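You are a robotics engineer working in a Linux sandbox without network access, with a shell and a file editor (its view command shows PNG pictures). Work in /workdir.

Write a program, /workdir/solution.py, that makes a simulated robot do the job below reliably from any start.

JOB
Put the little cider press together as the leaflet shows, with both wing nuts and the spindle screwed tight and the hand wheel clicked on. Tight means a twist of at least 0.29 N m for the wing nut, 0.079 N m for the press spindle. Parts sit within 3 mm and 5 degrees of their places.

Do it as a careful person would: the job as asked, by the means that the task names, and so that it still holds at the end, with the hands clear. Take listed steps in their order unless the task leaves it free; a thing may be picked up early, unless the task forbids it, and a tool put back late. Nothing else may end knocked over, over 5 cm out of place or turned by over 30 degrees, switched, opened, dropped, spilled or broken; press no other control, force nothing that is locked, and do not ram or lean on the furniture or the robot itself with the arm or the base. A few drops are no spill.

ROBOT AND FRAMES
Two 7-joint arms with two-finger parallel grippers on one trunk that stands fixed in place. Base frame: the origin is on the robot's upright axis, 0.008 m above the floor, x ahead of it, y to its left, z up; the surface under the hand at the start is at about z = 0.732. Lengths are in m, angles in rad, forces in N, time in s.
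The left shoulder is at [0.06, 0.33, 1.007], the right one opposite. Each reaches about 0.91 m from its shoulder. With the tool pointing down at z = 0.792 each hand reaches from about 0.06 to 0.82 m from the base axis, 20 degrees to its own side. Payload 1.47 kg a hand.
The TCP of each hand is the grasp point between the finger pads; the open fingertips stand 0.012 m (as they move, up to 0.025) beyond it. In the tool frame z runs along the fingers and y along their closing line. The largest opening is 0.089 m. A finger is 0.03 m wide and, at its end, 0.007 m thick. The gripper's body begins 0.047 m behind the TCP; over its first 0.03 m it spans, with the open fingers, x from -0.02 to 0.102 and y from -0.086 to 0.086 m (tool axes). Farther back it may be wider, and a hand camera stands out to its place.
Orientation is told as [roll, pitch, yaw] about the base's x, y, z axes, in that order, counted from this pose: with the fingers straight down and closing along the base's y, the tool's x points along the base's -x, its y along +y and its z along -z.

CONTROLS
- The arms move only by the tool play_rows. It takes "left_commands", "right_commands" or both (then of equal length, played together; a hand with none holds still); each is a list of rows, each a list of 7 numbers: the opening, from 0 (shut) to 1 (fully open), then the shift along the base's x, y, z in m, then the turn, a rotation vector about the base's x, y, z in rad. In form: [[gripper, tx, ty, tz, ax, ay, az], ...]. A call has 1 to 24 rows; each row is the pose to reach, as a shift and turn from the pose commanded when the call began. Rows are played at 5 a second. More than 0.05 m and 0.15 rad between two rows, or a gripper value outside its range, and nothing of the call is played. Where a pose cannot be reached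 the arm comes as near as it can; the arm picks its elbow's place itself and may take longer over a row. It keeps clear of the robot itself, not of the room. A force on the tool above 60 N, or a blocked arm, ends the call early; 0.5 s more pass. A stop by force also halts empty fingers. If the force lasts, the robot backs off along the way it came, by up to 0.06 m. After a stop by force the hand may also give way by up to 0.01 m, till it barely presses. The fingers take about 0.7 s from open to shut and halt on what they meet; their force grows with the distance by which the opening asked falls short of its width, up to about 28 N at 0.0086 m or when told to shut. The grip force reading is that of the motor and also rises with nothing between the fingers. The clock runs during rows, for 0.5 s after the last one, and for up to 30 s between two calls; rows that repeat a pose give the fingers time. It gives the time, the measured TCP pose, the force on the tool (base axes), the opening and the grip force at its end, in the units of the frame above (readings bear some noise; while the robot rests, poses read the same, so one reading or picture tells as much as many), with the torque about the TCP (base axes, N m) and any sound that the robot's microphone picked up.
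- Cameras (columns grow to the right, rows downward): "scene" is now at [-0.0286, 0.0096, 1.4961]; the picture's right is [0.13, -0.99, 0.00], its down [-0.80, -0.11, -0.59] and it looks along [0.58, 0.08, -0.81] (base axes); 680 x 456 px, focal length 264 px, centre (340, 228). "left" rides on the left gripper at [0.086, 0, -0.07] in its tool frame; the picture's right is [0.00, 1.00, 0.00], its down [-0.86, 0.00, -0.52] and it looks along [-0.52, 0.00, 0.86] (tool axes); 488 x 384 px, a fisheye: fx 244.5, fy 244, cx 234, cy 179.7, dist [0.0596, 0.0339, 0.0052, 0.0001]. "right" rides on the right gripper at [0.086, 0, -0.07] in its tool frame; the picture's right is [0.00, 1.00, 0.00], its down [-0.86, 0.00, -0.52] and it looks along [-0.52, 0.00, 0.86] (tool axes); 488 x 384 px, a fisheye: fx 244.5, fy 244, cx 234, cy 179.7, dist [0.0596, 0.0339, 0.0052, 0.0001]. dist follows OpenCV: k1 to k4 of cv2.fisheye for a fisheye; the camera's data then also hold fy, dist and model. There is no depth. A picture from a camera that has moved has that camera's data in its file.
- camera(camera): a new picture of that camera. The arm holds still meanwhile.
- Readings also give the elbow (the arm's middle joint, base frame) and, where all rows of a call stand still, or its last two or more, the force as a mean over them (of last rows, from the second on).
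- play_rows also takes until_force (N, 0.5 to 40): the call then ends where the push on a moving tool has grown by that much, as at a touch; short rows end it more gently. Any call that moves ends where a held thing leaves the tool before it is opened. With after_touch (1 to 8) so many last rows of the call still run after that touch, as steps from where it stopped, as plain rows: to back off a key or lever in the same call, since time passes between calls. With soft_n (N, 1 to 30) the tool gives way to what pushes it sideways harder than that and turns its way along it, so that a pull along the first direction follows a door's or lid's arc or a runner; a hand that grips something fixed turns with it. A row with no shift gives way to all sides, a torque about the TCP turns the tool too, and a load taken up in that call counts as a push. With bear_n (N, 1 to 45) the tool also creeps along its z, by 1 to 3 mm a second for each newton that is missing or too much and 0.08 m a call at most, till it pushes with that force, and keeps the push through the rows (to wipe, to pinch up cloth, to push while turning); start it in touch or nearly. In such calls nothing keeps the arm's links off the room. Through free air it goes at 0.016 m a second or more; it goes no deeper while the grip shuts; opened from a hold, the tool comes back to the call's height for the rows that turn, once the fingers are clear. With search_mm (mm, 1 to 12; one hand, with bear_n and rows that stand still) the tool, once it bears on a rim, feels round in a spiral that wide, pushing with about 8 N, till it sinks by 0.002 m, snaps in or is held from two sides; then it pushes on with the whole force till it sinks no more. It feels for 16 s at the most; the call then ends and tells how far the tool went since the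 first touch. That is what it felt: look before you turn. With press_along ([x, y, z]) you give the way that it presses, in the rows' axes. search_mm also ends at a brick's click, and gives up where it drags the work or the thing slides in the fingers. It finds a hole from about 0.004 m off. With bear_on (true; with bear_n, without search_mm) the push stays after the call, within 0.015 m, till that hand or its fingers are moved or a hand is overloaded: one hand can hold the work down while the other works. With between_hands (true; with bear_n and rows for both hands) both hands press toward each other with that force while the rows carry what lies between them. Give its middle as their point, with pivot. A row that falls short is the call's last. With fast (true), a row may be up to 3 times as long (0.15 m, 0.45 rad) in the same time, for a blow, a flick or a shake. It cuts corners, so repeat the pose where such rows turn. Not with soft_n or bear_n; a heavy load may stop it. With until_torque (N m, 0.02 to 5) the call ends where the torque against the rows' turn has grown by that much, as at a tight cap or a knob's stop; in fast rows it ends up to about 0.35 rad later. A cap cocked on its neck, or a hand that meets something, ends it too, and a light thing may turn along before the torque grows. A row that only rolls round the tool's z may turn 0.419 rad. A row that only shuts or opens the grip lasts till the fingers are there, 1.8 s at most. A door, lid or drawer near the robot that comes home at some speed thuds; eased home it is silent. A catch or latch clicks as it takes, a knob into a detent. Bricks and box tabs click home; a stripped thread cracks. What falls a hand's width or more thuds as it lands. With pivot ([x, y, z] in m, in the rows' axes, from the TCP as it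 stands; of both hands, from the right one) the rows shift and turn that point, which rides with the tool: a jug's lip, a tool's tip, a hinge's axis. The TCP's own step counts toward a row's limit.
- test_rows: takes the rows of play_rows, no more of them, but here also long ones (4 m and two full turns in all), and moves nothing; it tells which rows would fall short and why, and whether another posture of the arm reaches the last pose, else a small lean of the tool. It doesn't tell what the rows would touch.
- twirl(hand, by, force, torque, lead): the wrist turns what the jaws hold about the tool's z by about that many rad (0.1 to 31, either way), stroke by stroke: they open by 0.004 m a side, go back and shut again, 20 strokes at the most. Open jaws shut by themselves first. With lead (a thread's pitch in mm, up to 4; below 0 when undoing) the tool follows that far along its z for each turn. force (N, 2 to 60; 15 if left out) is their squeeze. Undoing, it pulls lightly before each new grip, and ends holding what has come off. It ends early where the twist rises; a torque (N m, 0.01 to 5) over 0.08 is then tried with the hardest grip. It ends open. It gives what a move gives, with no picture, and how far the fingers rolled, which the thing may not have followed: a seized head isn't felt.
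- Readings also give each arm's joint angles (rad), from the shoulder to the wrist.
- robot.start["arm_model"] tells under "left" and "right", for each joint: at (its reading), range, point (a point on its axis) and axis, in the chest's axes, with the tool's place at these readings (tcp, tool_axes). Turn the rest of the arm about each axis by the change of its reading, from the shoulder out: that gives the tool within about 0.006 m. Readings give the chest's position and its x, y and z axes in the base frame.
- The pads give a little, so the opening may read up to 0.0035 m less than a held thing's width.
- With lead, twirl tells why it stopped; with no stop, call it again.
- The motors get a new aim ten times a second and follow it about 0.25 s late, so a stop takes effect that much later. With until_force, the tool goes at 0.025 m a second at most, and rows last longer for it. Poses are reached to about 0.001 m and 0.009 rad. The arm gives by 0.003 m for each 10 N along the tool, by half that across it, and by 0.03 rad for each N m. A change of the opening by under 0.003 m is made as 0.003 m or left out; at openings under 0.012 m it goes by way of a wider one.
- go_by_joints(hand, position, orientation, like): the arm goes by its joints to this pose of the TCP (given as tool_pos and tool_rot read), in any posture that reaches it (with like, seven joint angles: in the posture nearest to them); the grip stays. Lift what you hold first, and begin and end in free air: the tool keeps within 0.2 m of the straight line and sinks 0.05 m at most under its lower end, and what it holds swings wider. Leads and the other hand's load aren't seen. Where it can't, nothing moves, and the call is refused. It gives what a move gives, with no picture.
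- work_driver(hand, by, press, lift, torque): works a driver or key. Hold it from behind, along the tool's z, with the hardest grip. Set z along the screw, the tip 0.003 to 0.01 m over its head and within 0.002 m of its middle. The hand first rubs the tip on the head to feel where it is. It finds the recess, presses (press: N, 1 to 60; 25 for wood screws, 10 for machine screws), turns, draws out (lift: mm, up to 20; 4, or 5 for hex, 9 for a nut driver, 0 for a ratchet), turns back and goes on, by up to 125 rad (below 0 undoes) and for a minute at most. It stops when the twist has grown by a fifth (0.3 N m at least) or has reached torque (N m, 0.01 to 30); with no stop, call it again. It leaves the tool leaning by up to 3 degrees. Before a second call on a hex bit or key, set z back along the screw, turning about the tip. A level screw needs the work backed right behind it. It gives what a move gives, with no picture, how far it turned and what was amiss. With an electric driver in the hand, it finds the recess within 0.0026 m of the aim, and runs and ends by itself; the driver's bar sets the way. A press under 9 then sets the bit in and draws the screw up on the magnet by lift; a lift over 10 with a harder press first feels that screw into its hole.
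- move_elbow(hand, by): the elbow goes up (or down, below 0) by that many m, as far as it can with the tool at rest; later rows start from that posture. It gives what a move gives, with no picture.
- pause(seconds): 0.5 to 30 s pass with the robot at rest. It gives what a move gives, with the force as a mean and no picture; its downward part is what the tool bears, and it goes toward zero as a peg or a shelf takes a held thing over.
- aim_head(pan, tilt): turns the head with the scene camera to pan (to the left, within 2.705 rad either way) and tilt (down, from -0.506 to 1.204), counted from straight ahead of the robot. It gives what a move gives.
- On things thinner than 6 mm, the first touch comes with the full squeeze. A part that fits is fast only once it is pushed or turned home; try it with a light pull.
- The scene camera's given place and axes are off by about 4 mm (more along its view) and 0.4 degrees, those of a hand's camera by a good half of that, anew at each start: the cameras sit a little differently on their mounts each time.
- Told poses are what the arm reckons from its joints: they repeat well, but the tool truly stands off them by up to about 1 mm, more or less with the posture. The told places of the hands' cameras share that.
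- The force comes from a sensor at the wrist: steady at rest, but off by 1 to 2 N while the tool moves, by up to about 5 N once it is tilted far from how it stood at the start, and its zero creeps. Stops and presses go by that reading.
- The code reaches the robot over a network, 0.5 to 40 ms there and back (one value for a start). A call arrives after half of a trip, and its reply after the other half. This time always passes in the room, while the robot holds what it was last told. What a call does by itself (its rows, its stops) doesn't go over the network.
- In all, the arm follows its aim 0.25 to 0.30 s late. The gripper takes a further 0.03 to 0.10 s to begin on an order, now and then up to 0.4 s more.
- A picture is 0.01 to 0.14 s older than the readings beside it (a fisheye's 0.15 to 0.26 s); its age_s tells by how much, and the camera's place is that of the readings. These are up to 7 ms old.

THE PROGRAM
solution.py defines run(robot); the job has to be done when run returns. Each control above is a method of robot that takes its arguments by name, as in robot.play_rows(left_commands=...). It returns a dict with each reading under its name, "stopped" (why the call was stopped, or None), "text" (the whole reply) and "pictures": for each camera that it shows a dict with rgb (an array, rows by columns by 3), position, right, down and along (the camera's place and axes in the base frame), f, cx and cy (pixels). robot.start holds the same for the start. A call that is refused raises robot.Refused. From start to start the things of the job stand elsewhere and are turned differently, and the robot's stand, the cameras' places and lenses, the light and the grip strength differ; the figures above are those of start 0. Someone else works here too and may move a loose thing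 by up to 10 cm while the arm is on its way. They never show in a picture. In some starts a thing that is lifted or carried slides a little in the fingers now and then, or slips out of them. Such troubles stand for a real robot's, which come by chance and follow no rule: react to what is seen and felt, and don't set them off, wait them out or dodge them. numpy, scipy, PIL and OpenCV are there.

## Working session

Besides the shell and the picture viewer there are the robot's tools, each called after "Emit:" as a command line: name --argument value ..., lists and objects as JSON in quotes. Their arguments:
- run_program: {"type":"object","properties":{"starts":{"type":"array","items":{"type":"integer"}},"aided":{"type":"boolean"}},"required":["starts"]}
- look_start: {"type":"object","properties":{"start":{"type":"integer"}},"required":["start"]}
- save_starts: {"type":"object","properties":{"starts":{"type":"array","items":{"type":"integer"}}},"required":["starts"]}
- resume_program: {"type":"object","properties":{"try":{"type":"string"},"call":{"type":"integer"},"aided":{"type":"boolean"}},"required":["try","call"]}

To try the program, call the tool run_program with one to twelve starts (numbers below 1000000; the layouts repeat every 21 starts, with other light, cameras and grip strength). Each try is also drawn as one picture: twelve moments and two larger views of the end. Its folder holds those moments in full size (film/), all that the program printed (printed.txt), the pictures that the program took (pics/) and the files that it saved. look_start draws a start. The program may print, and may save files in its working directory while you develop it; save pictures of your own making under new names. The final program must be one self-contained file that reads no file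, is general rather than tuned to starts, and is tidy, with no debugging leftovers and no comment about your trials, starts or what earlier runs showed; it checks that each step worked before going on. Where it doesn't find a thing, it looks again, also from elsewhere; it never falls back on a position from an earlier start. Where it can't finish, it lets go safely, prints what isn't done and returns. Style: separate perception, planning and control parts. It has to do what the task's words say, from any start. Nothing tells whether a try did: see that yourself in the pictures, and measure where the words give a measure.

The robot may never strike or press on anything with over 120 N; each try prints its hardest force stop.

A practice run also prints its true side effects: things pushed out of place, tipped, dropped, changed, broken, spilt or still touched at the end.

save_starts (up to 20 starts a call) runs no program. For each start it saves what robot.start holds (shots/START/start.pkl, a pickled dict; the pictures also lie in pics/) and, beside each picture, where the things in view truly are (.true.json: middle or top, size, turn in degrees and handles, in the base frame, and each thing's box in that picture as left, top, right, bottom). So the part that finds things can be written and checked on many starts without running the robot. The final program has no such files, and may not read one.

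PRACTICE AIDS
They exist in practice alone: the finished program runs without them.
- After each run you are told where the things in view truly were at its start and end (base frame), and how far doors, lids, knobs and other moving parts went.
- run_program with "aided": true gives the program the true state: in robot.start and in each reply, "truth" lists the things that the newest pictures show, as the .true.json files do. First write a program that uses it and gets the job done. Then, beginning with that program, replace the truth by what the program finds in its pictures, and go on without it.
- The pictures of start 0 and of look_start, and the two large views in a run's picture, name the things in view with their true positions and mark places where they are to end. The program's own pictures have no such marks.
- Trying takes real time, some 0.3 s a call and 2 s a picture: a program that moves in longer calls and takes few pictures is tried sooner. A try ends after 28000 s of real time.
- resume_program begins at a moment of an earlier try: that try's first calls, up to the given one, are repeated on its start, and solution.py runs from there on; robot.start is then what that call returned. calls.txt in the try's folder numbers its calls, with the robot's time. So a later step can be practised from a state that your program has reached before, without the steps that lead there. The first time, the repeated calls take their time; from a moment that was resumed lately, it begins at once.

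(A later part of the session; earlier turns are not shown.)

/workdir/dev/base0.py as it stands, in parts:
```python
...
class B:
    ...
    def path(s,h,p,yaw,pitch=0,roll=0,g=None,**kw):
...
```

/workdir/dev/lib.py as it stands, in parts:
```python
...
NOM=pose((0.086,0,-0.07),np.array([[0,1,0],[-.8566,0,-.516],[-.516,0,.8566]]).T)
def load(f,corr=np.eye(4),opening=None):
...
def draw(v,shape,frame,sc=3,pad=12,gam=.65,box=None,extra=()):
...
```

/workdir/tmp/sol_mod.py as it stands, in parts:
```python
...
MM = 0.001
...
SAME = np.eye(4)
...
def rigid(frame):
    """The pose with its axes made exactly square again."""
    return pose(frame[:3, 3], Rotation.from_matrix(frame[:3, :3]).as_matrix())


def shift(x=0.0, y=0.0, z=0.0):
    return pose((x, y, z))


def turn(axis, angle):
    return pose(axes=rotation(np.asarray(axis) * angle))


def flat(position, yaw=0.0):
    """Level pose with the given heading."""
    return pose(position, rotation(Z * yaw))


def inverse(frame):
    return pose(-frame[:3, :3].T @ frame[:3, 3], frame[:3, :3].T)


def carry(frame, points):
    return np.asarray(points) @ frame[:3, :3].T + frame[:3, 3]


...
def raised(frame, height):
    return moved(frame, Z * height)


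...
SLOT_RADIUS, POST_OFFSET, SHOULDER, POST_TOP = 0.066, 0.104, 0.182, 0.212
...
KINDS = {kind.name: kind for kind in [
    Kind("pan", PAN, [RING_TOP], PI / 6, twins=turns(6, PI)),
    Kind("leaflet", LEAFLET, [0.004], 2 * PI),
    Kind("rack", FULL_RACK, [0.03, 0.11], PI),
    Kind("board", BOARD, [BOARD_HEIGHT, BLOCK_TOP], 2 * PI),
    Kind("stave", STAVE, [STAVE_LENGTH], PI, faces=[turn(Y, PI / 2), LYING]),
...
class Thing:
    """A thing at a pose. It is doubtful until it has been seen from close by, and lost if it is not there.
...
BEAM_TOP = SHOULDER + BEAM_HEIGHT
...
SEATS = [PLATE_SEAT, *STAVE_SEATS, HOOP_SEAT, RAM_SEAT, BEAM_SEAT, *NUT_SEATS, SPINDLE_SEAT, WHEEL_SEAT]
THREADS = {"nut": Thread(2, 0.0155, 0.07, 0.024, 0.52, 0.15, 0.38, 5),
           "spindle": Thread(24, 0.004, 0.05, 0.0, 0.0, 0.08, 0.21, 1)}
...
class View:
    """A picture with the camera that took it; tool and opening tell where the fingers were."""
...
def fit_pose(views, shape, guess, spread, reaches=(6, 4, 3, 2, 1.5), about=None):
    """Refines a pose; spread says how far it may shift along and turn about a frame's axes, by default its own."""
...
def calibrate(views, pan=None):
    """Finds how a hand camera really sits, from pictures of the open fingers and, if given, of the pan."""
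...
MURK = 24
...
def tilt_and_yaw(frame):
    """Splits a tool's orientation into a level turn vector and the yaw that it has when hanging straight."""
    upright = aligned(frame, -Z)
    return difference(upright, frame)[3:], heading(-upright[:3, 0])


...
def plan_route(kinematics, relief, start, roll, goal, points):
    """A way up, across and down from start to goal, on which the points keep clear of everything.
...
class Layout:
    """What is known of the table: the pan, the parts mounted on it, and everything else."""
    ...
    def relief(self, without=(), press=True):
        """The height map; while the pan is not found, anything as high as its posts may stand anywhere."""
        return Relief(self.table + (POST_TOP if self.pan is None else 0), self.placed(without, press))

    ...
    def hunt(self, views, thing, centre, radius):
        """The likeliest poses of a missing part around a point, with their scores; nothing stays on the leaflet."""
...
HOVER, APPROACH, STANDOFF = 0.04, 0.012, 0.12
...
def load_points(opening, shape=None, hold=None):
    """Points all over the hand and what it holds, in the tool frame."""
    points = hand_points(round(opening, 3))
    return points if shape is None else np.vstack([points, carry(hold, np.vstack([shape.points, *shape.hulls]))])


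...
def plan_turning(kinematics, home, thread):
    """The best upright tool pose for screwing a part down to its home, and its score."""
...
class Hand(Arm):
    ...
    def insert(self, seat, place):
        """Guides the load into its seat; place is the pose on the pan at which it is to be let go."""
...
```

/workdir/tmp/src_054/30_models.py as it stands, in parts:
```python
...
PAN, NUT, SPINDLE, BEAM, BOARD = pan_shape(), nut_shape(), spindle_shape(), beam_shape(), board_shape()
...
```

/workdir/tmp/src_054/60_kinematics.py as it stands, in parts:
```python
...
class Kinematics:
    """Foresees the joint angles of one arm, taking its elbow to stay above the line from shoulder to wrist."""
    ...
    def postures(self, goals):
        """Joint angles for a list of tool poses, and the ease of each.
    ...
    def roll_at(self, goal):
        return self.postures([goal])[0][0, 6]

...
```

```bash
cd /workdir; tail -12 runs/054_start194/calls.txt; ls runs/054_start194/pics | grep png | sort -n | tail -4; cat src/62_routes.py; grep -n "def plan_turning" -A16 src/66_grasps.py; python3 - <<'EOF'
import cv2,glob,numpy as np,os
d='/workdir/runs/054_start194'
fs=sorted(glob.glob(d+'/pics/*.png'),key=lambda f:int(os.path.basename(f).split('_')[0]))
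cv2.imwrite('/workdir/tmp/a.png',np.hstack([cv2.imread(f) for f in fs[-3:]]))
EOF
```

```text
627 1253.3 s camera
628 1254.6 s play_rows
629 1257.1 s play_rows
630 1258.6 s play_rows
631 1259.8 s play_rows
632 1261.6 s play_rows
633 1263.3 s play_rows
634 1263.3 s camera
635 1268.1 s play_rows
636 1268.1 s camera
637 1303.6 s play_rows
638 1304.4 s play_rows
672_right.png
680_right.png
688_right.png
690_right.png
class Relief:
    """A height map of the things on the table, to keep the hand and its load clear of them."""

    CELL, CORNER, SIZE = 1.5 * MM, np.array([0.1, -0.8]), (660, 1140)
    MARGINS = np.array([0, 1.5, 3, 4.5, 7.5, 12, 18]) * MM

    def __init__(self, table, placed):
        self.table = table
        heights = np.full(self.SIZE, table, np.float32)
        upright, sloping = [], []
        for shape, frame in placed:
            (upright if frame[2, 2] > 0.99 else sloping).extend(carry(frame, hull) for hull in shape.hulls)
        for hull in sorted(upright, key=lambda points: points[:, 2].max()):
            cells = np.round((hull[:, :2] - self.CORNER) / self.CELL * 16).astype(np.int32)
            cv2.fillConvexPoly(heights, cv2.convexHull(cells[:, ::-1].copy()), float(hull[:, 2].max()), shift=4)
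        for hull in sloping:
            np.maximum.at(heights.ravel(), *self._roof(hull))
        kernels = itertools.cycle(cv2.getStructuringElement(kind, (3, 3)) for kind in (cv2.MORPH_RECT, cv2.MORPH_CROSS))
        layers = [heights]
        for steps in np.round(np.diff(self.MARGINS) / self.CELL).astype(int):
            for _ in range(steps):
                heights = cv2.dilate(heights, next(kernels))
            layers.append(heights)
        self.layers = np.array(layers).reshape(len(layers), -1)

    def _cells(self, places):
        cells = np.clip(np.round((places[..., :2] - self.CORNER) / self.CELL).astype(int), 0, np.array(self.SIZE) - 1)
        return cells[..., 0] * self.SIZE[1] + cells[..., 1]

    def _roof(self, hull):
        """The cells under a convex body, and the height of its upper side over each."""
        faces, (low, high) = ConvexHull(hull).equations, (hull.min(0), hull.max(0))
        first = np.floor((low[:2] - self.CORNER) / self.CELL) * self.CELL + self.CORNER
        lines = [np.arange(start, end + self.CELL, self.CELL) for start, end in zip(first, high)]
        places = np.array(list(itertools.product(*lines)))
        slack = self.CELL / 2 * np.linalg.norm(faces[:, :2], axis=1) - places @ faces[:, :2].T - faces[:, 3]
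        bounds, upward = slack / np.maximum(np.abs(faces[:, 2]), 1e-6), faces[:, 2] > 0
        roof, floor = bounds[:, upward].min(1), -bounds[:, ~upward].min(1)
        return self._cells(places[roof > floor]), np.minimum(roof[roof > floor], high[2])

    def heights(self, places):
        return self.layers[0, self._cells(places)]

    def _undercut(self):
        kernel = cv2.getStructuringElement(cv2.MORPH_ELLIPSE, (19, 19))
        return cv2.erode(self.layers[0].reshape(self.SIZE), kernel).ravel()

    def floors(self, places):
        """The least heights at which anything may lie at the places, if it reaches in under a rim."""
        return self._undercut[self._cells(places)]

    def room(self, poses, points, headroom=0.5 * MM):
        """For each pose the sideways gap between its points and all they don't clear; negative on a hit."""
        poses = np.asarray(poses, np.float32)
        places = points.astype(np.float32) @ poses[:, :3, :3].transpose(0, 2, 1) + poses[:, None, :3, 3]
        cells, heights = self._cells(places), places[..., 2] - headroom
        which, point = np.nonzero(heights < self.layers[-1][cells])
        passed = np.full(len(poses), len(self.MARGINS))
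        np.minimum.at(passed, which, np.sum(heights[which, point] >= self.layers[:, cells[which, point]], axis=0))
        return np.concatenate([[-1.0], self.MARGINS])[passed]


@functools.lru_cache(maxsize=64)
def hand_points(opening):
    """Points all over the hand, in the tool frame; they lie closest on the fingers."""
    points = []
    for index, (low, high) in enumerate(hand_boxes(opening)):
        spacing = 6 * MM if index < 8 else 11 * MM if low[2] > -0.2 else 25 * MM
        axes = [np.linspace(a, b, math.ceil((b - a) / spacing) + 1) for a, b in zip(low, high)]
        grid = np.stack(np.meshgrid(*axes), -1).reshape(-1, 3)
        points.append(grid[np.sum((grid == low) | (grid == high), axis=1) >= 2 - (grid[:, 2] == high[2])])
    return np.vstack(points)


def straight(start, end, step=0.04, angle=0.13):
    """Poses along the straight way from start to end, without the start itself."""
    twist = difference(start, end)
    count = max(1, math.ceil(max(norm(twist[:3]) / step, norm(twist[3:]) / angle)))
    return [nudged(start, twist * (i + 1) / count) for i in range(count)]


def tilt_and_yaw(frame):
    """Splits a tool's orientation into a level turn vector and the yaw that it has when hanging straight."""
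    upright = aligned(frame, -Z)
    return difference(upright, frame)[3:], heading(-upright[:3, 0])


def sweep(start, end, spin):
    """Poses from start to end, without the start, on which the tool yaws by the given angle."""
    (tilt, yaw), (last_tilt, _) = tilt_and_yaw(start), tilt_and_yaw(end)
    way = end[:3, 3] - start[:3, 3]
    count = max(1, math.ceil(max(norm(way) / 0.035, math.hypot(spin, norm(last_tilt - tilt)) / 0.125)))
    return [nudged(tool_pose(start[:3, 3], yaw + spin * t), np.concatenate([way * t, tilt + (last_tilt - tilt) * t]))
            for t in np.arange(1, count + 1) / count]


def halved(path):
    """The poses with one more halfway between each two."""
    return [frame for start, end in zip(path, path[1:]) for frame in (nudged(start, difference(start, end) / 2), end)]


def above(frame, other):
    """Tells whether two poses differ only in their height."""
    return np.abs(raised(frame, other[2, 3] - frame[2, 3]) - other).max() < 1e-4


def lowest(frame, points):
    return float((points @ frame[2, :3]).min() + frame[2, 3])


CRUISE = 0.13


def plan_route(kinematics, relief, start, roll, goal, points):
    """A way up, across and down from start to goal, on which the points keep clear of everything.

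    Where the arm can, it crosses higher than any loose thing stands.
    """
    spin = wrap(tilt_and_yaw(goal)[1] - tilt_and_yaw(start)[1])
    level = max(start[2, 3], goal[2, 3])
    cruise = relief.table + CRUISE + max(frame[2, 3] - lowest(frame, points) for frame in (start, goal))
    heights = [None, *np.arange(level, 1.25, 0.02)]
    lofty = heights if cruise < level else np.arange(cruise, 1.25, 0.02)
    for margin, headroom, choice in ((17 * MM, 18 * MM, lofty), (17 * MM, 18 * MM, heights), (4 * MM, 8 * MM, heights)):
        for height, angle in itertools.product(choice, (spin, spin - math.copysign(2 * PI, spin))):
            first, last = (frame if height is None else raised(frame, height - frame[2, 3]) for frame in (start, goal))
            across = [first] + sweep(first, last, angle)
            if relief.room(across, points, headroom).min() < margin:
                continue
            between = kinematics.within_reach(straight(start, first) + across + straight(last, goal)[:-1])
            corners = [start, *between, goal]
            path = [frame for a, b in zip(corners, corners[1:]) for frame in straight(a, b, 0.045, 0.14)]
            aside = [frame for frame in halved(path) if not (above(frame, start) or above(frame, goal))]
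            if (kinematics.follows([start] + path, roll)
                    and (not aside or relief.room(aside, points, headroom).min() >= margin)):
                return path
    raise Shortfall("no free way leads there")


222:def plan_turning(kinematics, home, thread):
223-    """The best upright tool pose for screwing a part down to its home, and its score."""
224-    centre = home[:3, 3] + Z * (thread.height + fingertip(0.024))
225-    tools = [tool_pose(centre, heading((home @ around)[:3, 0])) for around in turns(thread.count)]
226-    angles, ease = kinematics.postures(tools)
227-    unwound = np.abs(kinematics.roll_sense * angles[:, 6] + 1.9)
228-    scores = np.where(ease > 0, np.minimum(ease, 0.5) - 0.1 * unwound, IMPOSSIBLE)
229-    return tools[int(np.argmax(scores))], scores.max()
230-
231-
232-def plan_righting(layout, kinematics, stave):
233-    """A loose grasp around a stave's top, and around the hoop if that is on, which stands the stave up; or None."""
234-    hooped = any(part.name == "hoop" for part in layout.mounted)
235-    middle, width, opening = (0.0027, 0.0175, 0.038) if hooped else (0, 0.012, 0.034)
236-    options = list(itertools.product((PI / 2, -PI / 2), np.arange(-0.4, 0.55, 0.05), (0, -3 * MM, 3 * MM)))
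237-    tools = [layout.pan @ stave.seat.frame @ pinch((middle, 0, 0.094), yaw, lean, width, 0.01, offset)
238-             for yaw, lean, offset in options]
```

View /workdir/tmp/a.png

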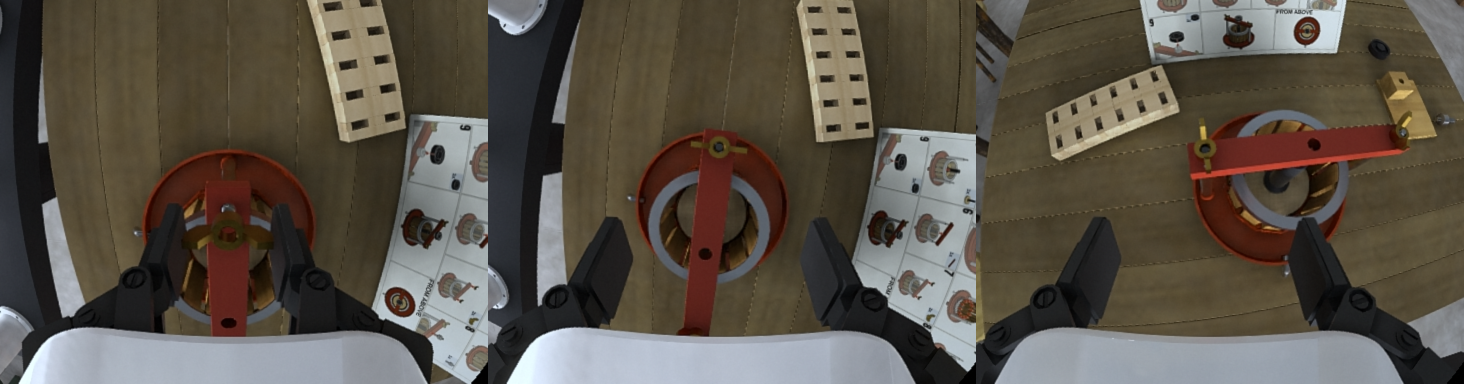

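```bash
cd /workdir && cat src/60_kinematics.py | sed -n 5,95p; cat > tmp/t74.py <<'EOF'
import sys; sys.path.insert(0,'/workdir/tmp'); sys.path.insert(0,'/workdir/dev')
from lib import *
run='/workdir/runs/054_start194/pics/'
def pv(n,corr=SAME,op=0.0888):
    d=json.load(open(run+n+'.json')); d['rgb']=cv2.imread(run+n+'.png')[...,::-1].copy()
    v=View(d,corr,View(d).frame@inverse(NOM),op); v.d=d; return v
base=pickle.load(open('/workdir/shots/5/start.pkl','rb')); K={s:Kinematics(base,s) for s in('left','right')}
L=Layout(); L.table=.734; L.pan=flat((0.5505,0.0395,L.table),np.radians(-82))
for s in SEATS[:-2]:
    t=Thing(KINDS[s.name],s.frame); t.seat=s; L.mounted.append(t)
start=rigid(pv('690_right').tool); k=K['right']; roll=k.roll_at(start); print('roll',roll,k.postures([start]))
foot=shift(-POST_OFFSET,0,BEAM_TOP); R=L.relief()
for h in np.radians(np.arange(-20,21,4)):
    out=[]
    for s in K:
        tool,sc=plan_turning(K[s],L.pan@foot@turn(Z,h),THREADS['nut']); out+=[s,round(sc,2),np.degrees(tilt_and_yaw(tool)[1]).round(),K[s].postures([tool])[0][0,6].round(2)]
    g=raised(tool,HOVER+.005)
    try: plan_route(k,R,start,roll,g,load_points(.07)); ok='ok'
    except Shortfall: ok='FAIL'
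    print(np.degrees(h).round(),*out,k.postures([g])[1],ok)
EOF
python3 tmp/t74.py
```

```text
class Kinematics:
    """Foresees the joint angles of one arm, taking its elbow to stay above the line from shoulder to wrist."""

    def __init__(self, start, side):
        model = start["arm_model"][side]
        chest = pose(start["chest position"], np.array(start["chest axes"]).T)
        self.reference = np.array(model["at"])
        self.limits = np.array(model["range"])
        self.points = carry(chest, model["point"])
        self.axes = unit(np.array(model["axis"]) @ chest[:3, :3].T)
        self.tool = rigid(chest @ pose(model["tcp"], np.array(model["tool_axes"]).T))
        self.shoulder = self.points[0]
        self.roll_sense = np.sign(self.axes[6] @ self.tool[:3, 2])
        self.dead_ends = []
        self.twists = np.zeros((7, 4, 4))
        self.twists[:, :3, :3] = np.cross(np.eye(3), self.axes[:, None])
        self.twists[:, :3, 3] = np.cross(self.points, self.axes)

    def _forward(self, angles):
        """Tool poses and joint axes (points and directions) for a list of postures."""
        turned, twists = (angles - self.reference).T[..., None, None], self.twists[:, None]
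        links = SAME + np.sin(turned) * twists + (1 - np.cos(turned)) * (twists @ twists)
        frames = np.array(list(itertools.accumulate(links, np.matmul)))
        points = np.einsum("jnab,jb->nja", frames[..., :3, :3], self.points) + frames[..., :3, 3].transpose(1, 0, 2)
        return frames[-1] @ self.tool, points, np.einsum("jnab,jb->nja", frames[..., :3, :3], self.axes)

    def postures(self, goals):
        """Joint angles for a list of tool poses, and the ease of each.

        That is by about how many rad the arm stays clear of a joint's limit, a stretch and the other arm's column.
        """
        goals = np.asarray(goals)
        wrists = goals[:, :3, 3] - 0.24 * goals[:, :3, 2] - self.shoulder
        angles = np.tile([0.0, 0.1, 0.0, 1.7, 0.0, 1.2, 0.0], (len(goals), 1))
        angles[:, 0] = np.arctan2(wrists[:, 1], wrists[:, 0]) * np.sign(self.axes[0, 2])
        frames, _, axes = self._forward(angles)
        angles[:, 6] = np.arctan2(np.sum(np.cross(frames[:, :3, 0], goals[:, :3, 0]) * axes[:, 6], 1),
                                  np.sum(frames[:, :3, 0] * goals[:, :3, 0], 1))
        joints = [0, 1, 3, 4, 5, 6]
        for _ in range(16):
            frames, points, axes = self._forward(angles)
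            turns = Rotation.from_matrix(goals[:, :3, :3] @ frames[:, :3, :3].transpose(0, 2, 1)).as_rotvec()
            errors = np.hstack([goals[:, :3, 3] - frames[:, :3, 3], 0.3 * turns])
            if np.abs(errors).max() < 1e-4:
                break
            effects = np.concatenate([np.cross(axes, frames[:, None, :3, 3] - points), 0.3 * axes], 2)[:, joints]
            step = np.linalg.solve(effects @ effects.transpose(0, 2, 1) + 1e-4 * np.eye(6),
                                   effects @ errors[..., None])[..., 0]
            angles[:, joints] += step * np.minimum(1, 0.5 / np.maximum(np.abs(step).max(1, keepdims=True), 1e-9))
            angles[:, 3] = np.maximum(angles[:, 3], 0.45)
        angles[:, 6] = wrap(angles[:, 6])
        apart = np.linalg.norm(points[:, 4:, :2] - self.shoulder[:2] * (1, -1), axis=2).min(1)
        ease = np.min([(angles - self.limits[:, 0]).min(1) - 0.15, (self.limits[:, 1] - angles).min(1) - 0.15,
                       angles[:, 3] - 0.58, angles[:, 5] - 0.22, 2.1 - np.abs(angles[:, 4]),
                       10 * (apart - 0.172)], axis=0)
        return angles, np.where(np.abs(errors).max(1) < 1e-3, ease, -1.0)

    def ease(self, goals):
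        """The ease at each tool pose; there is none close to where the arm has fallen short before."""
        if not len(goals):
            return np.zeros(0)
        ease = self.postures(goals)[1]
        for dead_end in self.dead_ends:
            ease[np.abs((goals - dead_end) / (0.2, 0.2, 0.2, 0.03)).max((1, 2)) < 1] = -1.0
        return ease

    def roll_at(self, goal):
        return self.postures([goal])[0][0, 6]

    def follows(self, path, roll):
        """Tells whether the arm, its last joint now at roll, can run through the poses within its limits."""
        angles, ease = self.postures(path)
        rolls = np.unwrap(angles[:, 6])
        rolls += 2 * PI * round((roll - rolls[0]) / (2 * PI))
        easy = ease > np.clip(ease[0] - 0.02, -0.14, 0)
        begins = np.argmax(easy)
        return bool(begins < 10 and easy[begins:].all() and abs(rolls[-1]) < PI
                    and np.abs(np.diff(angles[begins:, :6], axis=0)).max(initial=0) < 0.8)

    def within_reach(self, path):
        """The poses, each drawn level toward or away from the shoulder as far as the arm needs it."""
        path = np.array(path)
        wrists = (path[:, :3, 3] - 0.24 * path[:, :3, 2] - self.shoulder) * (1, 1, 0)
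        inward = unit(wrists) * np.sign(0.45 - np.linalg.norm(wrists, axis=1, keepdims=True))
        hard = np.arange(len(path))
        for step in (0.005, 0.01, 0.015, 0.02, 0.03, 0.04, 0.06):
            hard = hard[self.ease(path[hard]) <= 0]
            path[hard, :3, 3] += inward[hard] * step
        return list(path)


roll 1.5900019786046107 (array([[ 1.06,  0.2 ,  0.  ,  1.84, -0.93,  0.89,  1.59]]), array([0.67]))
-20.0 left 0.48 -102.0 1.74 right 0.15 -102.0 -0.58 [-0.1] FAIL
-16.0 left 0.49 -98.0 1.81 right 0.15 -98.0 -0.65 [-0.1] FAIL
-12.0 left 0.5 -94.0 1.88 right 0.16 -94.0 -0.72 [-0.1] FAIL
-8.0 left 0.5 -90.0 1.95 right 0.17 -90.0 -0.79 [-0.1] FAIL
-4.0 left 0.49 -86.0 2.02 right 0.18 -86.0 -0.86 [-0.1] FAIL
0.0 left 0.48 -82.0 2.09 right 0.18 -82.0 -0.93 [-0.1] FAIL
4.0 left 0.47 -78.0 2.16 right 0.19 -78.0 -1.0 [-0.1] FAIL
8.0 left 0.47 -74.0 2.23 right 0.2 -74.0 -1.07 [-0.1] FAIL
12.0 left 0.46 -70.0 2.3 right 0.2 -70.0 -1.14 [-0.1] FAIL
16.0 left 0.45 -66.0 2.37 right 0.21 -66.0 -1.21 [-0.1] FAIL
20.0 left 0.42 -62.0 2.44 right 0.22 -62.0 -1.28 [-0.1] FAIL
```

```bash
cd /workdir; cat > tmp/t75.py <<'EOF'
import cv2,glob,numpy as np,os,sys
d='/workdir/runs/'+sys.argv[1]
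fs=sorted(glob.glob(d+'/pics/*.png'),key=lambda f:int(os.path.basename(f).split('_')[0]))[3:]
cams=[l.split()[:2] for l in open(d+'/calls.txt') if 'camera' in l]
a,b=map(int,sys.argv[2:4]); print(len(fs))
ims=[]
for f,c in list(zip(fs,cams))[a:b or None]:
    im=cv2.resize(cv2.imread(f),None,fx=.4,fy=.4,interpolation=cv2.INTER_AREA); cv2.putText(im,os.path.basename(f)[:-4]+' #'+c[0],(2,12),0,.42,(0,255,255),1); ims.append(im)
while len(ims)%8: ims.append(ims[0]*0)
cv2.imwrite('/workdir/tmp/a.png',np.vstack([np.hstack(ims[i:i+8]) for i in range(0,len(ims),8)]))
EOF
awk '$4=="camera"{printf "%s ",$1}' runs/054_start201/calls.txt | cut -d' ' -f95-175; python3 tmp/t75.py 054_start201 114 138
```

```text
602 607 614 618 620 623 629 633 637 641 651 653 656 658 660 663 667 669 672 674 676 681 685 687 692 696 699 704 708 710 715 721 725 729 731 733 738 740 742 747 752 754 757 759 761 766 768 772 778 783 785 787 789 792 795 797 799 803 812 817 820 822 824 827 829 831 834 836 838 843 847 849 854 858 861 866 870 872 877 883 888
248
```

View /workdir/tmp/a.png

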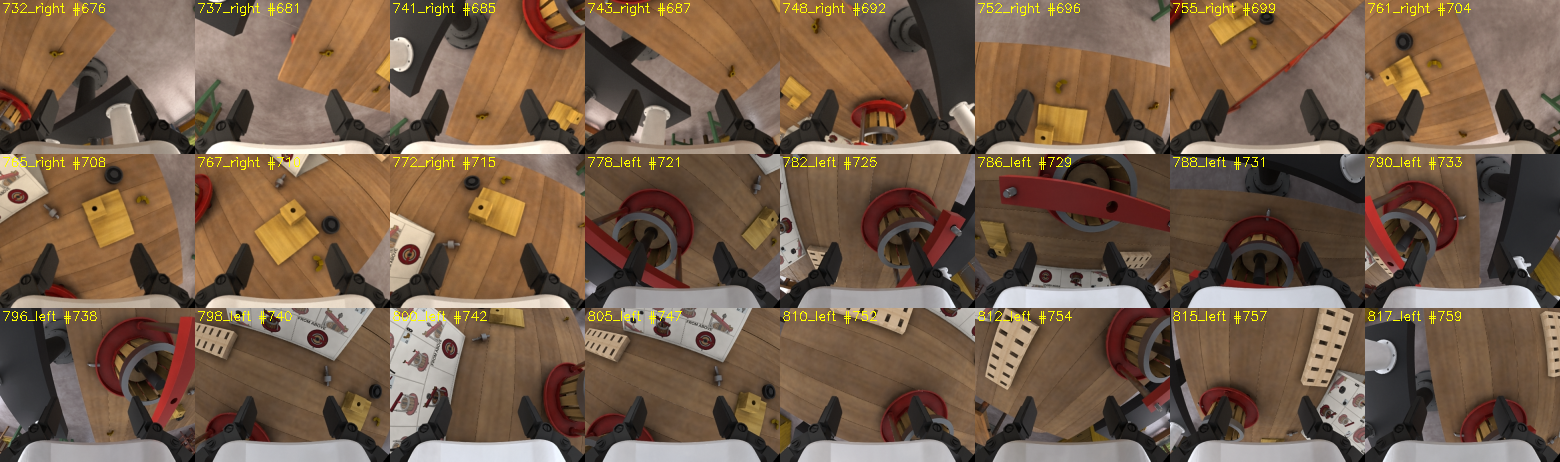

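```bash
cd /workdir && python3 tmp/t75.py 054_start201 90 114
```

```text
248
```

View /workdir/tmp/a.png

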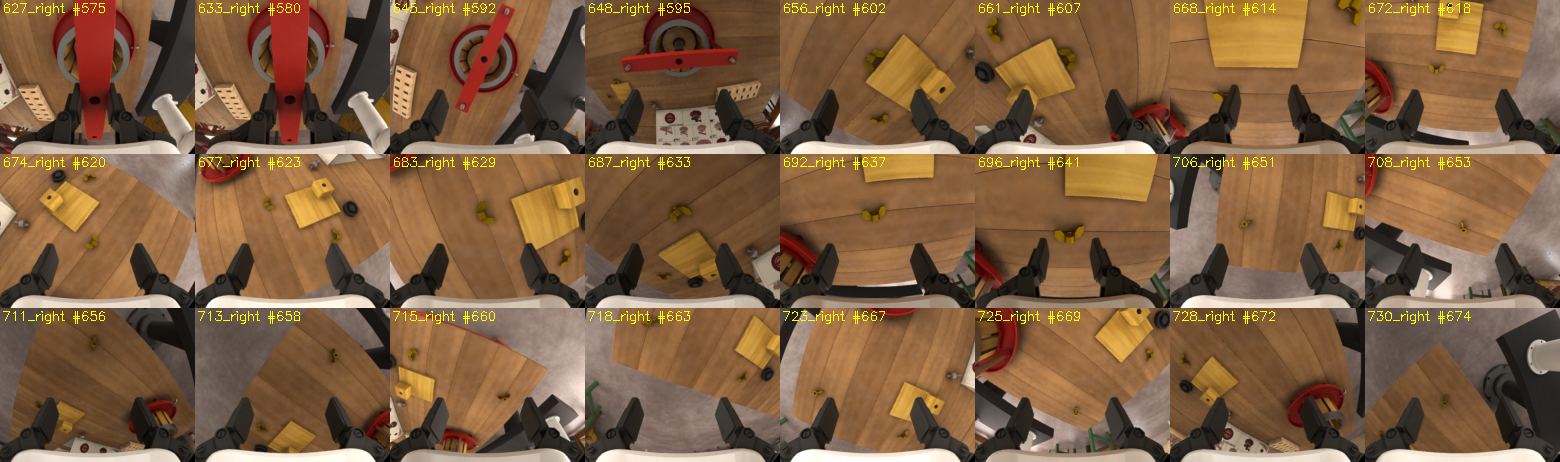

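```bash
cd /workdir && cat > tmp/pv.py <<'EOF'
import sys; sys.path.insert(0,'/workdir/tmp'); sys.path.insert(0,'/workdir/dev')
from lib import *
class Pics:
    """views from a clean run's pics folder, with the calibration redone"""
    def __init__(s,run,pan):
        s.run=f'/workdir/runs/{run}/pics/'; s.c={}
        for side in ('left','right'):
            names=sorted([os.path.basename(f)[:-4] for f in glob.glob(s.run+f'*_{side}.png')],key=lambda n:int(n.split('_')[0]))[1:]
            k=3 if side=='left' else 4; s.c[side]=SAME
            s.c[side]=calibrate([s(n) for n in names[:k]])[0]
            vs=[s(n) for n in names[k:k+4]]
            rough=fit_pose(vs,PAN,pan,[8*MM,8*MM,MM,0,0,.06],(14,10,6,4,3)).frame
            s.c[side]=s.c[side]@calibrate(vs,rough)[0]
            f=fit_pose([s(n) for n in names[k:k+4]],PAN,rough,[2*MM]*3+[0,0,.02],(4,3,2,1.5)); s.pan=f.frame; s.support=f.support
    def __call__(s,n,op=.0888):
        if isinstance(n,int): n=os.path.basename(glob.glob(s.run+'%03d_*.png'%n)[0])[:-4]
        d=json.load(open(s.run+n+'.json')); d['rgb']=cv2.imread(s.run+n+'.png')[...,::-1].copy()
        v=View(d,s.c[n.split('_')[1]],View(d).frame@inverse(NOM),op); v.d=d; return v
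def row(ims):
    h=max(i.shape[0] for i in ims); return np.hstack([cv2.copyMakeBorder(i,0,h-i.shape[0],0,2,0) for i in ims])
EOF
cat > tmp/t76.py <<'EOF'
from pv import *
P=Pics('054_start201',flat((0.4675,0.062,.736),np.radians(-85))); print(P.support,P.pan[:3,3])
L=Layout(); L.pan=P.pan; L.table=P.pan[2,3]
nut=Thing(KINDS['nut'],flat((.5,-.3,L.table),0)); L.things=[nut]
im=P(696).d['rgb']; nut.colour=np.log(np.median(im[195:207,228:244].reshape(-1,3),0)+MURK); print(np.exp(nut.colour)-MURK)
if __name__=='__main__':
  for ns in ((706,708,711),(713,715,718),(730,732,737)):
    vs=[P(n) for n in ns]
    F=L.hunt(vs,nut,np.array([.35,-.3,L.table]),.18)
    for f,s in F: print(ns,'%.2f'%s,carry(f,NUT.middle)*1000,f[:3,2],f[:3,0])
  f=F[0][0]
  cv2.imwrite('/workdir/tmp/a.png',row([draw(P(n),NUT,f,300,pad=14) for n in (706,708,711,730,732)]+[cv2.resize(im[160:240,190:290,::-1],None,fx=3,fy=3)]))
EOF
cd tmp && python3 t76.py; grep -n "def nut_shape" -A14 ../src/30_models.py
```

```text
0.6771486555027111 [0.47 0.06 0.74]
[61. 35.  0.]
(706, 708, 711) 0.40 [ 430.81 -368.8   742.96] [-0.03 -0.12 -0.99] [ 0.75  0.66 -0.1 ]
(706, 708, 711) 0.29 [ 433.4  -359.97  752.49] [-0.12  0.78  0.62] [-0.2   0.59 -0.78]
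(706, 708, 711) 0.22 [ 419.92 -372.83  748.77] [-0.53  0.44  0.73] [-0.85 -0.21 -0.49]
(713, 715, 718) 0.49 [ 432.09 -365.73  747.37] [-0.26  0.02 -0.96] [-0.67 -0.72  0.17]
(713, 715, 718) 0.37 [ 433.5  -359.24  745.93] [ 0.32  0.65 -0.69] [-0.9  -0.02 -0.44]
(713, 715, 718) 0.29 [ 419.   -369.38  743.07] [-0.84 -0.04  0.54] [-0.49  0.5  -0.71]
(730, 732, 737) 0.49 [ 433.46 -367.09  745.41] [-0.12 -0.08 -0.99] [ 0.71  0.69 -0.14]
(730, 732, 737) 0.29 [ 432.45 -359.26  747.05] [-0.27  0.71  0.65] [-0.18  0.63 -0.76]
(730, 732, 737) 0.29 [ 419.69 -374.95  755.15] [ 0.57  0.81 -0.12] [ 0.14 -0.24 -0.96]
77:def nut_shape():
78-    """Origin in the middle of the underside, z along the thread, x through both wings."""
79-    wing = np.array([(8.7, 2.4), (17.0, 3.7), (23.2, 14.3), (22.2, 23.1), (13.8, 23.2), (8.3, 13.9)]) * MM
80-    shape = Shape(1.6 * MM).cylinder(0.009, 0, NUT_HUB)
81-    for angle in (0, PI):
82-        shape.join(Shape(1.6 * MM).prism(wing, -0.002, 0.002), turn(Z, angle) @ turn(X, PI / 2))
83-    return shape
84-
85-
86-def spindle_shape():
87-    """Origin under the collar, z toward the peg that takes the wheel."""
88-    shape = Shape(1.6 * MM).cylinder(COLLAR_RADIUS, 0, COLLAR_HEIGHT)
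89-    shape.cylinder(0.0044, COLLAR_HEIGHT, PEG_TOP, foot=False)
90-    return shape.cylinder(0.0047, -THREAD_LENGTH, 0, top=False)
91-
```

View /workdir/tmp/a.png

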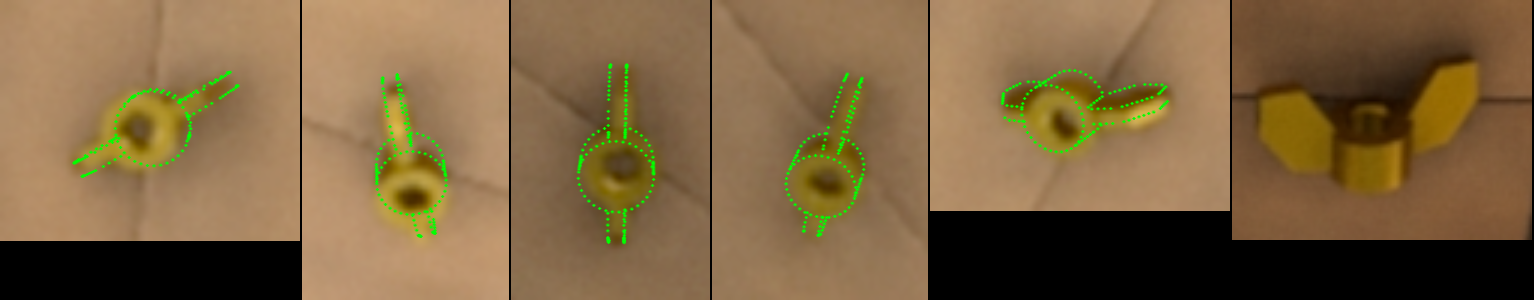

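```bash
cd /workdir; sed -n 1,221p src/66_grasps.py; grep -n "def fit_resting" -A42 src/50_search.py
```

```text
class Grasp:
    """A way to take a part: the tool's pose, the width between the pads, and the openings before and after.

    The pads may close further than that width by its slack. A scraping grasp holds the part with the
    very ends of the fingers, which have to touch the table for it.
    """

    def __init__(self, tool, width, opening, cost=0.0, release=None, slack=4 * MM, scraping=False):
        self.tool, self.width, self.opening, self.cost = tool, width, opening, cost
        self.release, self.slack, self.scraping = release or opening, slack, scraping


def pinch(point, yaw, lean, width, drop, offset=0.0):
    """The tool pose at which the pads close on the point, their lowest corner drop below it."""
    sin, cos = abs(math.sin(lean)), math.cos(lean)
    inset = min(0.015, 1.5 * drop / (cos + 1.5 * sin))
    depth = (drop - inset * sin) / cos
    return tool_pose(point, yaw, lean) @ shift(np.sign(lean) * (0.015 - inset) + offset, 0, depth - fingertip(width))


AROUND = np.arange(24) * PI / 12


def round_grasps(frame, height, width, drops, leans):
    return [Grasp(frame @ pinch((0, 0, height), yaw, lean, width, drop), width, width + 0.018,
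                  abs(lean) + 100 * (drops[0] - drop))
            for yaw in AROUND for lean in leans for drop in drops]


def stave_grasps(frame):
    return [Grasp(frame @ pinch((0, 0, 0.092), yaw, lean, STAVE_THICKNESS, 0.014, offset), STAVE_THICKNESS, 0.024,
                  0.8 * abs(lean) + 30 * abs(offset), release=0.016)
            for yaw in (PI / 2, -PI / 2) for lean in (-0.2, -0.1, 0, 0.1, 0.2, 0.3, 0.4)
            for offset in np.array([-12, -8, -4, -2, 0, 2, 4, 8, 12]) * MM]


def hoop_grasps(frame, radius, width):
    return [Grasp(frame @ around @ pinch((radius, 0, 0.016), yaw, 0, width, 0.008), width, 0.034, release=0.026)
            for around in turns(12) for yaw in (PI / 2, -PI / 2)]


def beam_grasps(frame):
    return [Grasp(frame @ pinch((x, 0, 0.012), yaw, lean, BEAM_WIDTH, drop), BEAM_WIDTH, opening,
                  2 * abs(lean) + 100 * (0.0105 - drop) + 20 * (0.048 - opening) + 100 * abs(x))
            for x in (0, -0.037, 0.037) for yaw in (0, PI) for lean in (0, 0.15, 0.3)
            for drop in (0.0105, 0.007) for opening in (0.048, 0.038)]


LEANS = (-0.45, -0.3, -0.15, 0, 0.15, 0.3, 0.45, 0.6, 0.75, 0.9)


def lying_grasps(point, direction, width, drops, openings):
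    """Grasps of a lying part, the fingers closing level and square to the direction."""
    return [Grasp(pinch(point, heading(direction) + side, lean, width, drop, offset), width, opening,
                  0.5 * abs(lean) + 100 * (drops[0] - drop) + 50 * abs(offset) + 40 * (openings[0] - opening))
            for side in (0, PI) for lean in LEANS
            for drop in drops for opening in openings for offset in ((0, -8 * MM, 8 * MM) if lean == 0 else (0,))]


def nut_grasps(frame, shallow):
    """A nut is held by both wing tips; if one of them is down, that takes a shallow grasp."""
    dip, width = abs(frame[2, 0]) * NUT_SPAN / 2, NUT_SPAN * norm(frame[:2, 0])
    tips, across = carry(frame, (0, 0, 0.017)) - dip * Z, np.cross(frame[:3, 0], Z)
    if dip < 3 * MM:
        drops = [0.012, 0.008] if frame[2, 2] > 0.9 else [0.0078, 0.005] if shallow else [0.0078]
        return lying_grasps(tips, across, width, drops, [0.06, 0.054])
    return [Grasp(pinch(tips, heading(across) + side, 0, width, 0), width, 0.052, slack=2.5 * MM, scraping=True)
            for side in (0, PI) if shallow]


def rough_grasps(thing, risk):
    """Grasps from all sides that close on whatever lies between the pads, up to a risk that it gets away.

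    That risk grows where the pads don't meet the part opposite each other, or only with their rims.
    """
    skin, middle, options = carry(thing.frame, thing.shape.skin), thing.middle, []
    first = heading(np.cross(thing.frame[:3, 2], Z) if thing.tilt > 0.3 else thing.frame[:3, 0])
    full, tip = min(middle[2] - skin[:, 2].min(), 0.016), fingertip(0.03)
    offsets = [offset for offset in (0, -0.008, 0.008, -0.025, 0.025) if abs(offset) < 0.4 * np.ptp(skin, axis=0).max()]
    for yaw, lean, drop, offset in itertools.product(first + AROUND, LEANS, (full - MM, full / 2, full / 5), offsets):
        tool = pinch(middle - offset * bearing(yaw), yaw, lean, 0.03, drop)
        local = carry(inverse(tool), skin)
        between = local[(np.abs(local[:, 0]) < 0.014) & (local[:, 2] < tip - 2 * MM)]
        inner = between[(np.abs(between[:, 0]) < 0.009) & (between[:, 2] < tip - 4.5 * MM)]
        if len(inner) < 8:
            continue
        low, high = between[:, 1].min(), between[:, 1].max()
        one, other = between[between[:, 1] < low + MM], between[between[:, 1] > high - MM]
        width = 2 * MM * round((high - low) / (2 * MM))
        skew = np.linalg.norm(one[:, None, ::2] - other[:, ::2], axis=2).min() / max(width, MM)
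        doubt = max(skew, 300 * (high - low - np.ptp(inner[:, 1])))
        if width < 0.06 and doubt < risk:
            tool = tool @ shift(0, (low + high) / 2, tip - fingertip(width))
            cost = 3 * doubt + 0.3 * abs(lean) + 100 * (full - drop) + 20 * abs(offset)
            options += [Grasp(tool, width, width + play, cost + 40 * (0.014 - play), slack=width - 3 * MM)
                        for play in (0.014, 0.008)]
    return options


def grasps(thing, shallow=False):
    """The ways to take a part so that it sits exactly in the fingers; shallow ones are good for a short way only."""
    frame = thing.frame
    if thing.name == "plate":
        return round_grasps(frame, 0.014, 0.016, [0.007], [0, 0.25])
    if thing.name == "ram":
        return round_grasps(frame, 0.105, 0.025, [0.018], [0, 0.2, 0.4])
    if thing.name == "wheel":
        return round_grasps(frame, 0.011, 2 * WHEEL_RADIUS, [0.0095, 0.006], [0, 0.25, 0.5, 0.7])
    if thing.name == "hoop":
        return hoop_grasps(frame, 0.074, HOOP_SKIRT) if thing.inverted else hoop_grasps(frame, 0.0685, 0.016)
    if thing.name == "spindle" and thing.tilt < 0.3:
        return round_grasps(frame, 0.012, 0.0288, [0.0105], [1.15, 1.3, 1.45])
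    if thing.name == "spindle":
        return lying_grasps(carry(frame, (0, 0, 0.008)), frame[:3, 2], 0.0288, [0.0125, 0.009, 0.004], [0.046, 0.038])
    if thing.name == "nut":
        return nut_grasps(frame, shallow)
    return beam_grasps(frame) if thing.name == "beam" else stave_grasps(frame)


HOVER, APPROACH, STANDOFF = 0.04, 0.012, 0.12
IMPOSSIBLE = -math.inf


def ranked(scores):
    """The numbers of the options that are possible, the best first."""
    return [number for number in np.argsort(-scores) if scores[number] > IMPOSSIBLE]


def load_points(opening, shape=None, hold=None):
    """Points all over the hand and what it holds, in the tool frame."""
    points = hand_points(round(opening, 3))
    return points if shape is None else np.vstack([points, carry(hold, np.vstack([shape.points, *shape.hulls]))])


def grasp_room(relief, tools, openings):
    """The gap that the hand leaves at each tool pose, with the opening that belongs to it."""
    room = np.zeros(len(tools))
    for opening in set(openings):
        chosen = np.array(openings) == opening
        room[chosen] = relief.room(np.array(tools)[chosen], load_points(opening), -0.4 * MM)
    return room


def wrist_at_risk(relief, tools):
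    """Tells for each tool pose whether the wrist may brush something, wherever the elbow happens to swing it."""
    ring = np.array([radius * bearing(angle) - height * Z for angle in AROUND
                     for radius, height in ((0.076, 0.2), (0.105, 0.215), (0.12, 0.245), (0.125, 0.28))])
    return relief.room(tools, ring) < 0.015


def rate(room, ease):
    """How good a tool pose is that leaves the given gap and lets the arm work with the given ease."""
    score = 1.5 * np.sqrt(np.clip(room / 0.0075, 0, 1)) + 2 * np.minimum(ease, 0.45)
    return np.where((room >= 0) & (ease > 0), score, IMPOSSIBLE)


class Transfer:
    """A plan to take a part with a grasp and to bring it to a place."""

    def __init__(self, grasp, place):
        self.grasp, self.place = grasp, place


def rate_grasps(layout, kinematics, thing, options):
    tools, relief = np.reshape([grasp.tool for grasp in options], (-1, 4, 4)), layout.relief()
    room = np.minimum(grasp_room(relief, tools, [grasp.opening for grasp in options]),
                      grasp_room(layout.relief([thing]), tools, [grasp.width for grasp in options]))
    ease = np.minimum(kinematics.ease(tools), kinematics.ease([raised(tool, HOVER + 0.02) for tool in tools]))
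    return rate(room, ease) - 0.6 * wrist_at_risk(relief, tools) - [grasp.cost for grasp in options]


def rate_places(relief, kinematics, tools, openings, depth):
    """Rates tool poses at which a part is let go; the camera should look down on the work."""
    tools, openings = np.array(tools), np.array(openings)
    ease, room = kinematics.ease(tools), np.full(len(tools), -1.0)
    lifted = [raised(tool, depth + 0.03) for tool in tools[ease > 0]]
    ease[ease > 0] = np.minimum(ease[ease > 0], kinematics.ease(lifted))
    room[ease > 0] = grasp_room(relief, tools[ease > 0], list(openings[ease > 0]))
    return rate(room, ease) + 1.5 * np.minimum(tools[:, 2, 0] - tools[:, 2, 2], 1.0)


def plan_transfer(layout, kinematics, thing, options, places, depth):
    """The best way for an arm to take the part and bring it to one of the places, lowering it by depth, or None."""
    scores = rate_grasps(layout, kinematics, thing, options)
    pairs = list(itertools.product(ranked(scores)[:70], places))
    if not pairs:
        return None
    relief, to_part = layout.relief([thing]), inverse(thing.frame)
    tools = [place @ to_part @ options[i].tool for i, place in pairs]
    totals = rate_places(relief, kinematics, tools, [options[i].release for i, _ in pairs], depth)
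    totals += [scores[i] - 0.1 * norm(difference(thing.frame, place)[3:]) for i, place in pairs]
    for best in ranked(totals)[:12]:
        number, place = pairs[best]
        start, goal = raised(options[number].tool, HOVER), raised(tools[best], depth + APPROACH)
        points = load_points(options[number].width, thing.shape, inverse(options[number].tool) @ thing.frame)
        try:
            plan_route(kinematics, relief, start, kinematics.roll_at(start), goal, points)
        except Trouble:
            continue
        return Transfer(options[number], place)
    return None


def meeting_places(shoulder):
    """Poses high between the arms at which a part's underside faces away from the shoulder's side."""
    return [shift(0.48, 0, 1.14) @ turn(X, -np.sign(shoulder[1]) * PI / 2) @ around for around in turns(12)]


def plan_handover(kinematics, thing, other_hand):
    """The best grasp of a part in the air that keeps clear of the points of the hand that holds it."""
    options, tree = grasps(thing), KDTree(other_hand)
    tools = np.array([grasp.tool for grasp in options])
    ease = np.minimum(kinematics.ease(tools), kinematics.ease(tools @ shift(z=-STANDOFF)))
    room = [tree.query(carry(grasp.tool, load_points(grasp.width)), distance_upper_bound=0.02)[0].min()
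            for grasp in options]
    scores = rate(np.array(room) - 5 * MM, ease) - [grasp.cost for grasp in options]
    if not ranked(scores):
        raise Trouble(f"the {thing.name} cannot be handed over")
    return options[int(np.argmax(scores))]


97:def fit_resting(views, kind, guess, slack=5 * MM, reaches=(5, 4, 3, 2, 1.5), shape=None):
98-    """Refines the pose of a thing at rest; a small part, or one that is not upright, may also be propped up."""
99-    radius = np.linalg.norm(outline_from_above(kind)[0], axis=1).max()
100-    spread = [slack, slack, 0.5 * MM, 0, 0, slack / radius if kind.period else 0]
101-    if kind.tint or angle_between(guess[:3, 2], Z) > 0.03:
102-        spread = [slack, slack, 0.7 * slack, 25 * slack, 25 * slack, slack / radius]
103-    return fit_pose(views, shape or kind.shape, guess, spread, reaches, pose(carry(guess, kind.shape.middle)))
104-
105-
106-def best_of(fits):
107-    return max(fits, key=lambda fit: fit.support)
108-
109-
110-def fit_closely(views, kind, guess, floor, surroundings):
111-    """Fits a thing in close pictures, trying the ways in which a small part may be propped up."""
112-    for _ in range(2):
113-        guesses = [guess]
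114-        if kind.tint:
115-            level = flat((*guess[:2, 3], floor), heading((guess @ inverse(kind.rest))[:3, 0])) @ kind.rest
116-            guesses += [raised(level @ twin @ slant, lift)
117-                        for twin in kind.twins for slant in kind.slants for lift in (0, BOARD_HEIGHT)]
118-        rough = [fit_resting(views, kind, frame, reaches=(9, 6, 4, 3)) for frame in guesses]
119-        rough.sort(key=lambda fit: -fit.support)
120-        best = best_of(fit_resting(views, kind, fit.frame, 3 * MM, (3, 2, 2, 1.5)) for fit in rough[:4])
121-        guess, change = best.frame, norm(best.frame[:2, 3] - guess[:2, 3])
122-        if change < 3 * MM and best.support > 0.45:
123-            break
124-    return fit_resting(views, kind, guess, 2 * MM, (2, 1.5), kind.shape.amid(guess, surroundings))
125-
126-
127-def search(overview, kind, floor, vacant=lambda point: True, count=1):
128-    """Finds things of a kind at places that are vacant; returns their fits, the most convincing first."""
129-    found = []
130-    spots = (spot for spot in overview.spots(kind, floor) if vacant(carry(spot[1], kind.shape.middle)))
131-    for score, guess in itertools.islice(spots, 2 + count):
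132-        views = best_views(overview.views, guess[:3, 3])
133-        fit = best_of(fit_resting(views, kind, guess @ twin) for twin in kind.twins)
134-        fit.score = score + fit.support
135-        found.append(fit)
136-    return sorted(found, key=lambda fit: -fit.score)
137-
138-
139-def find_pan(overview):
```

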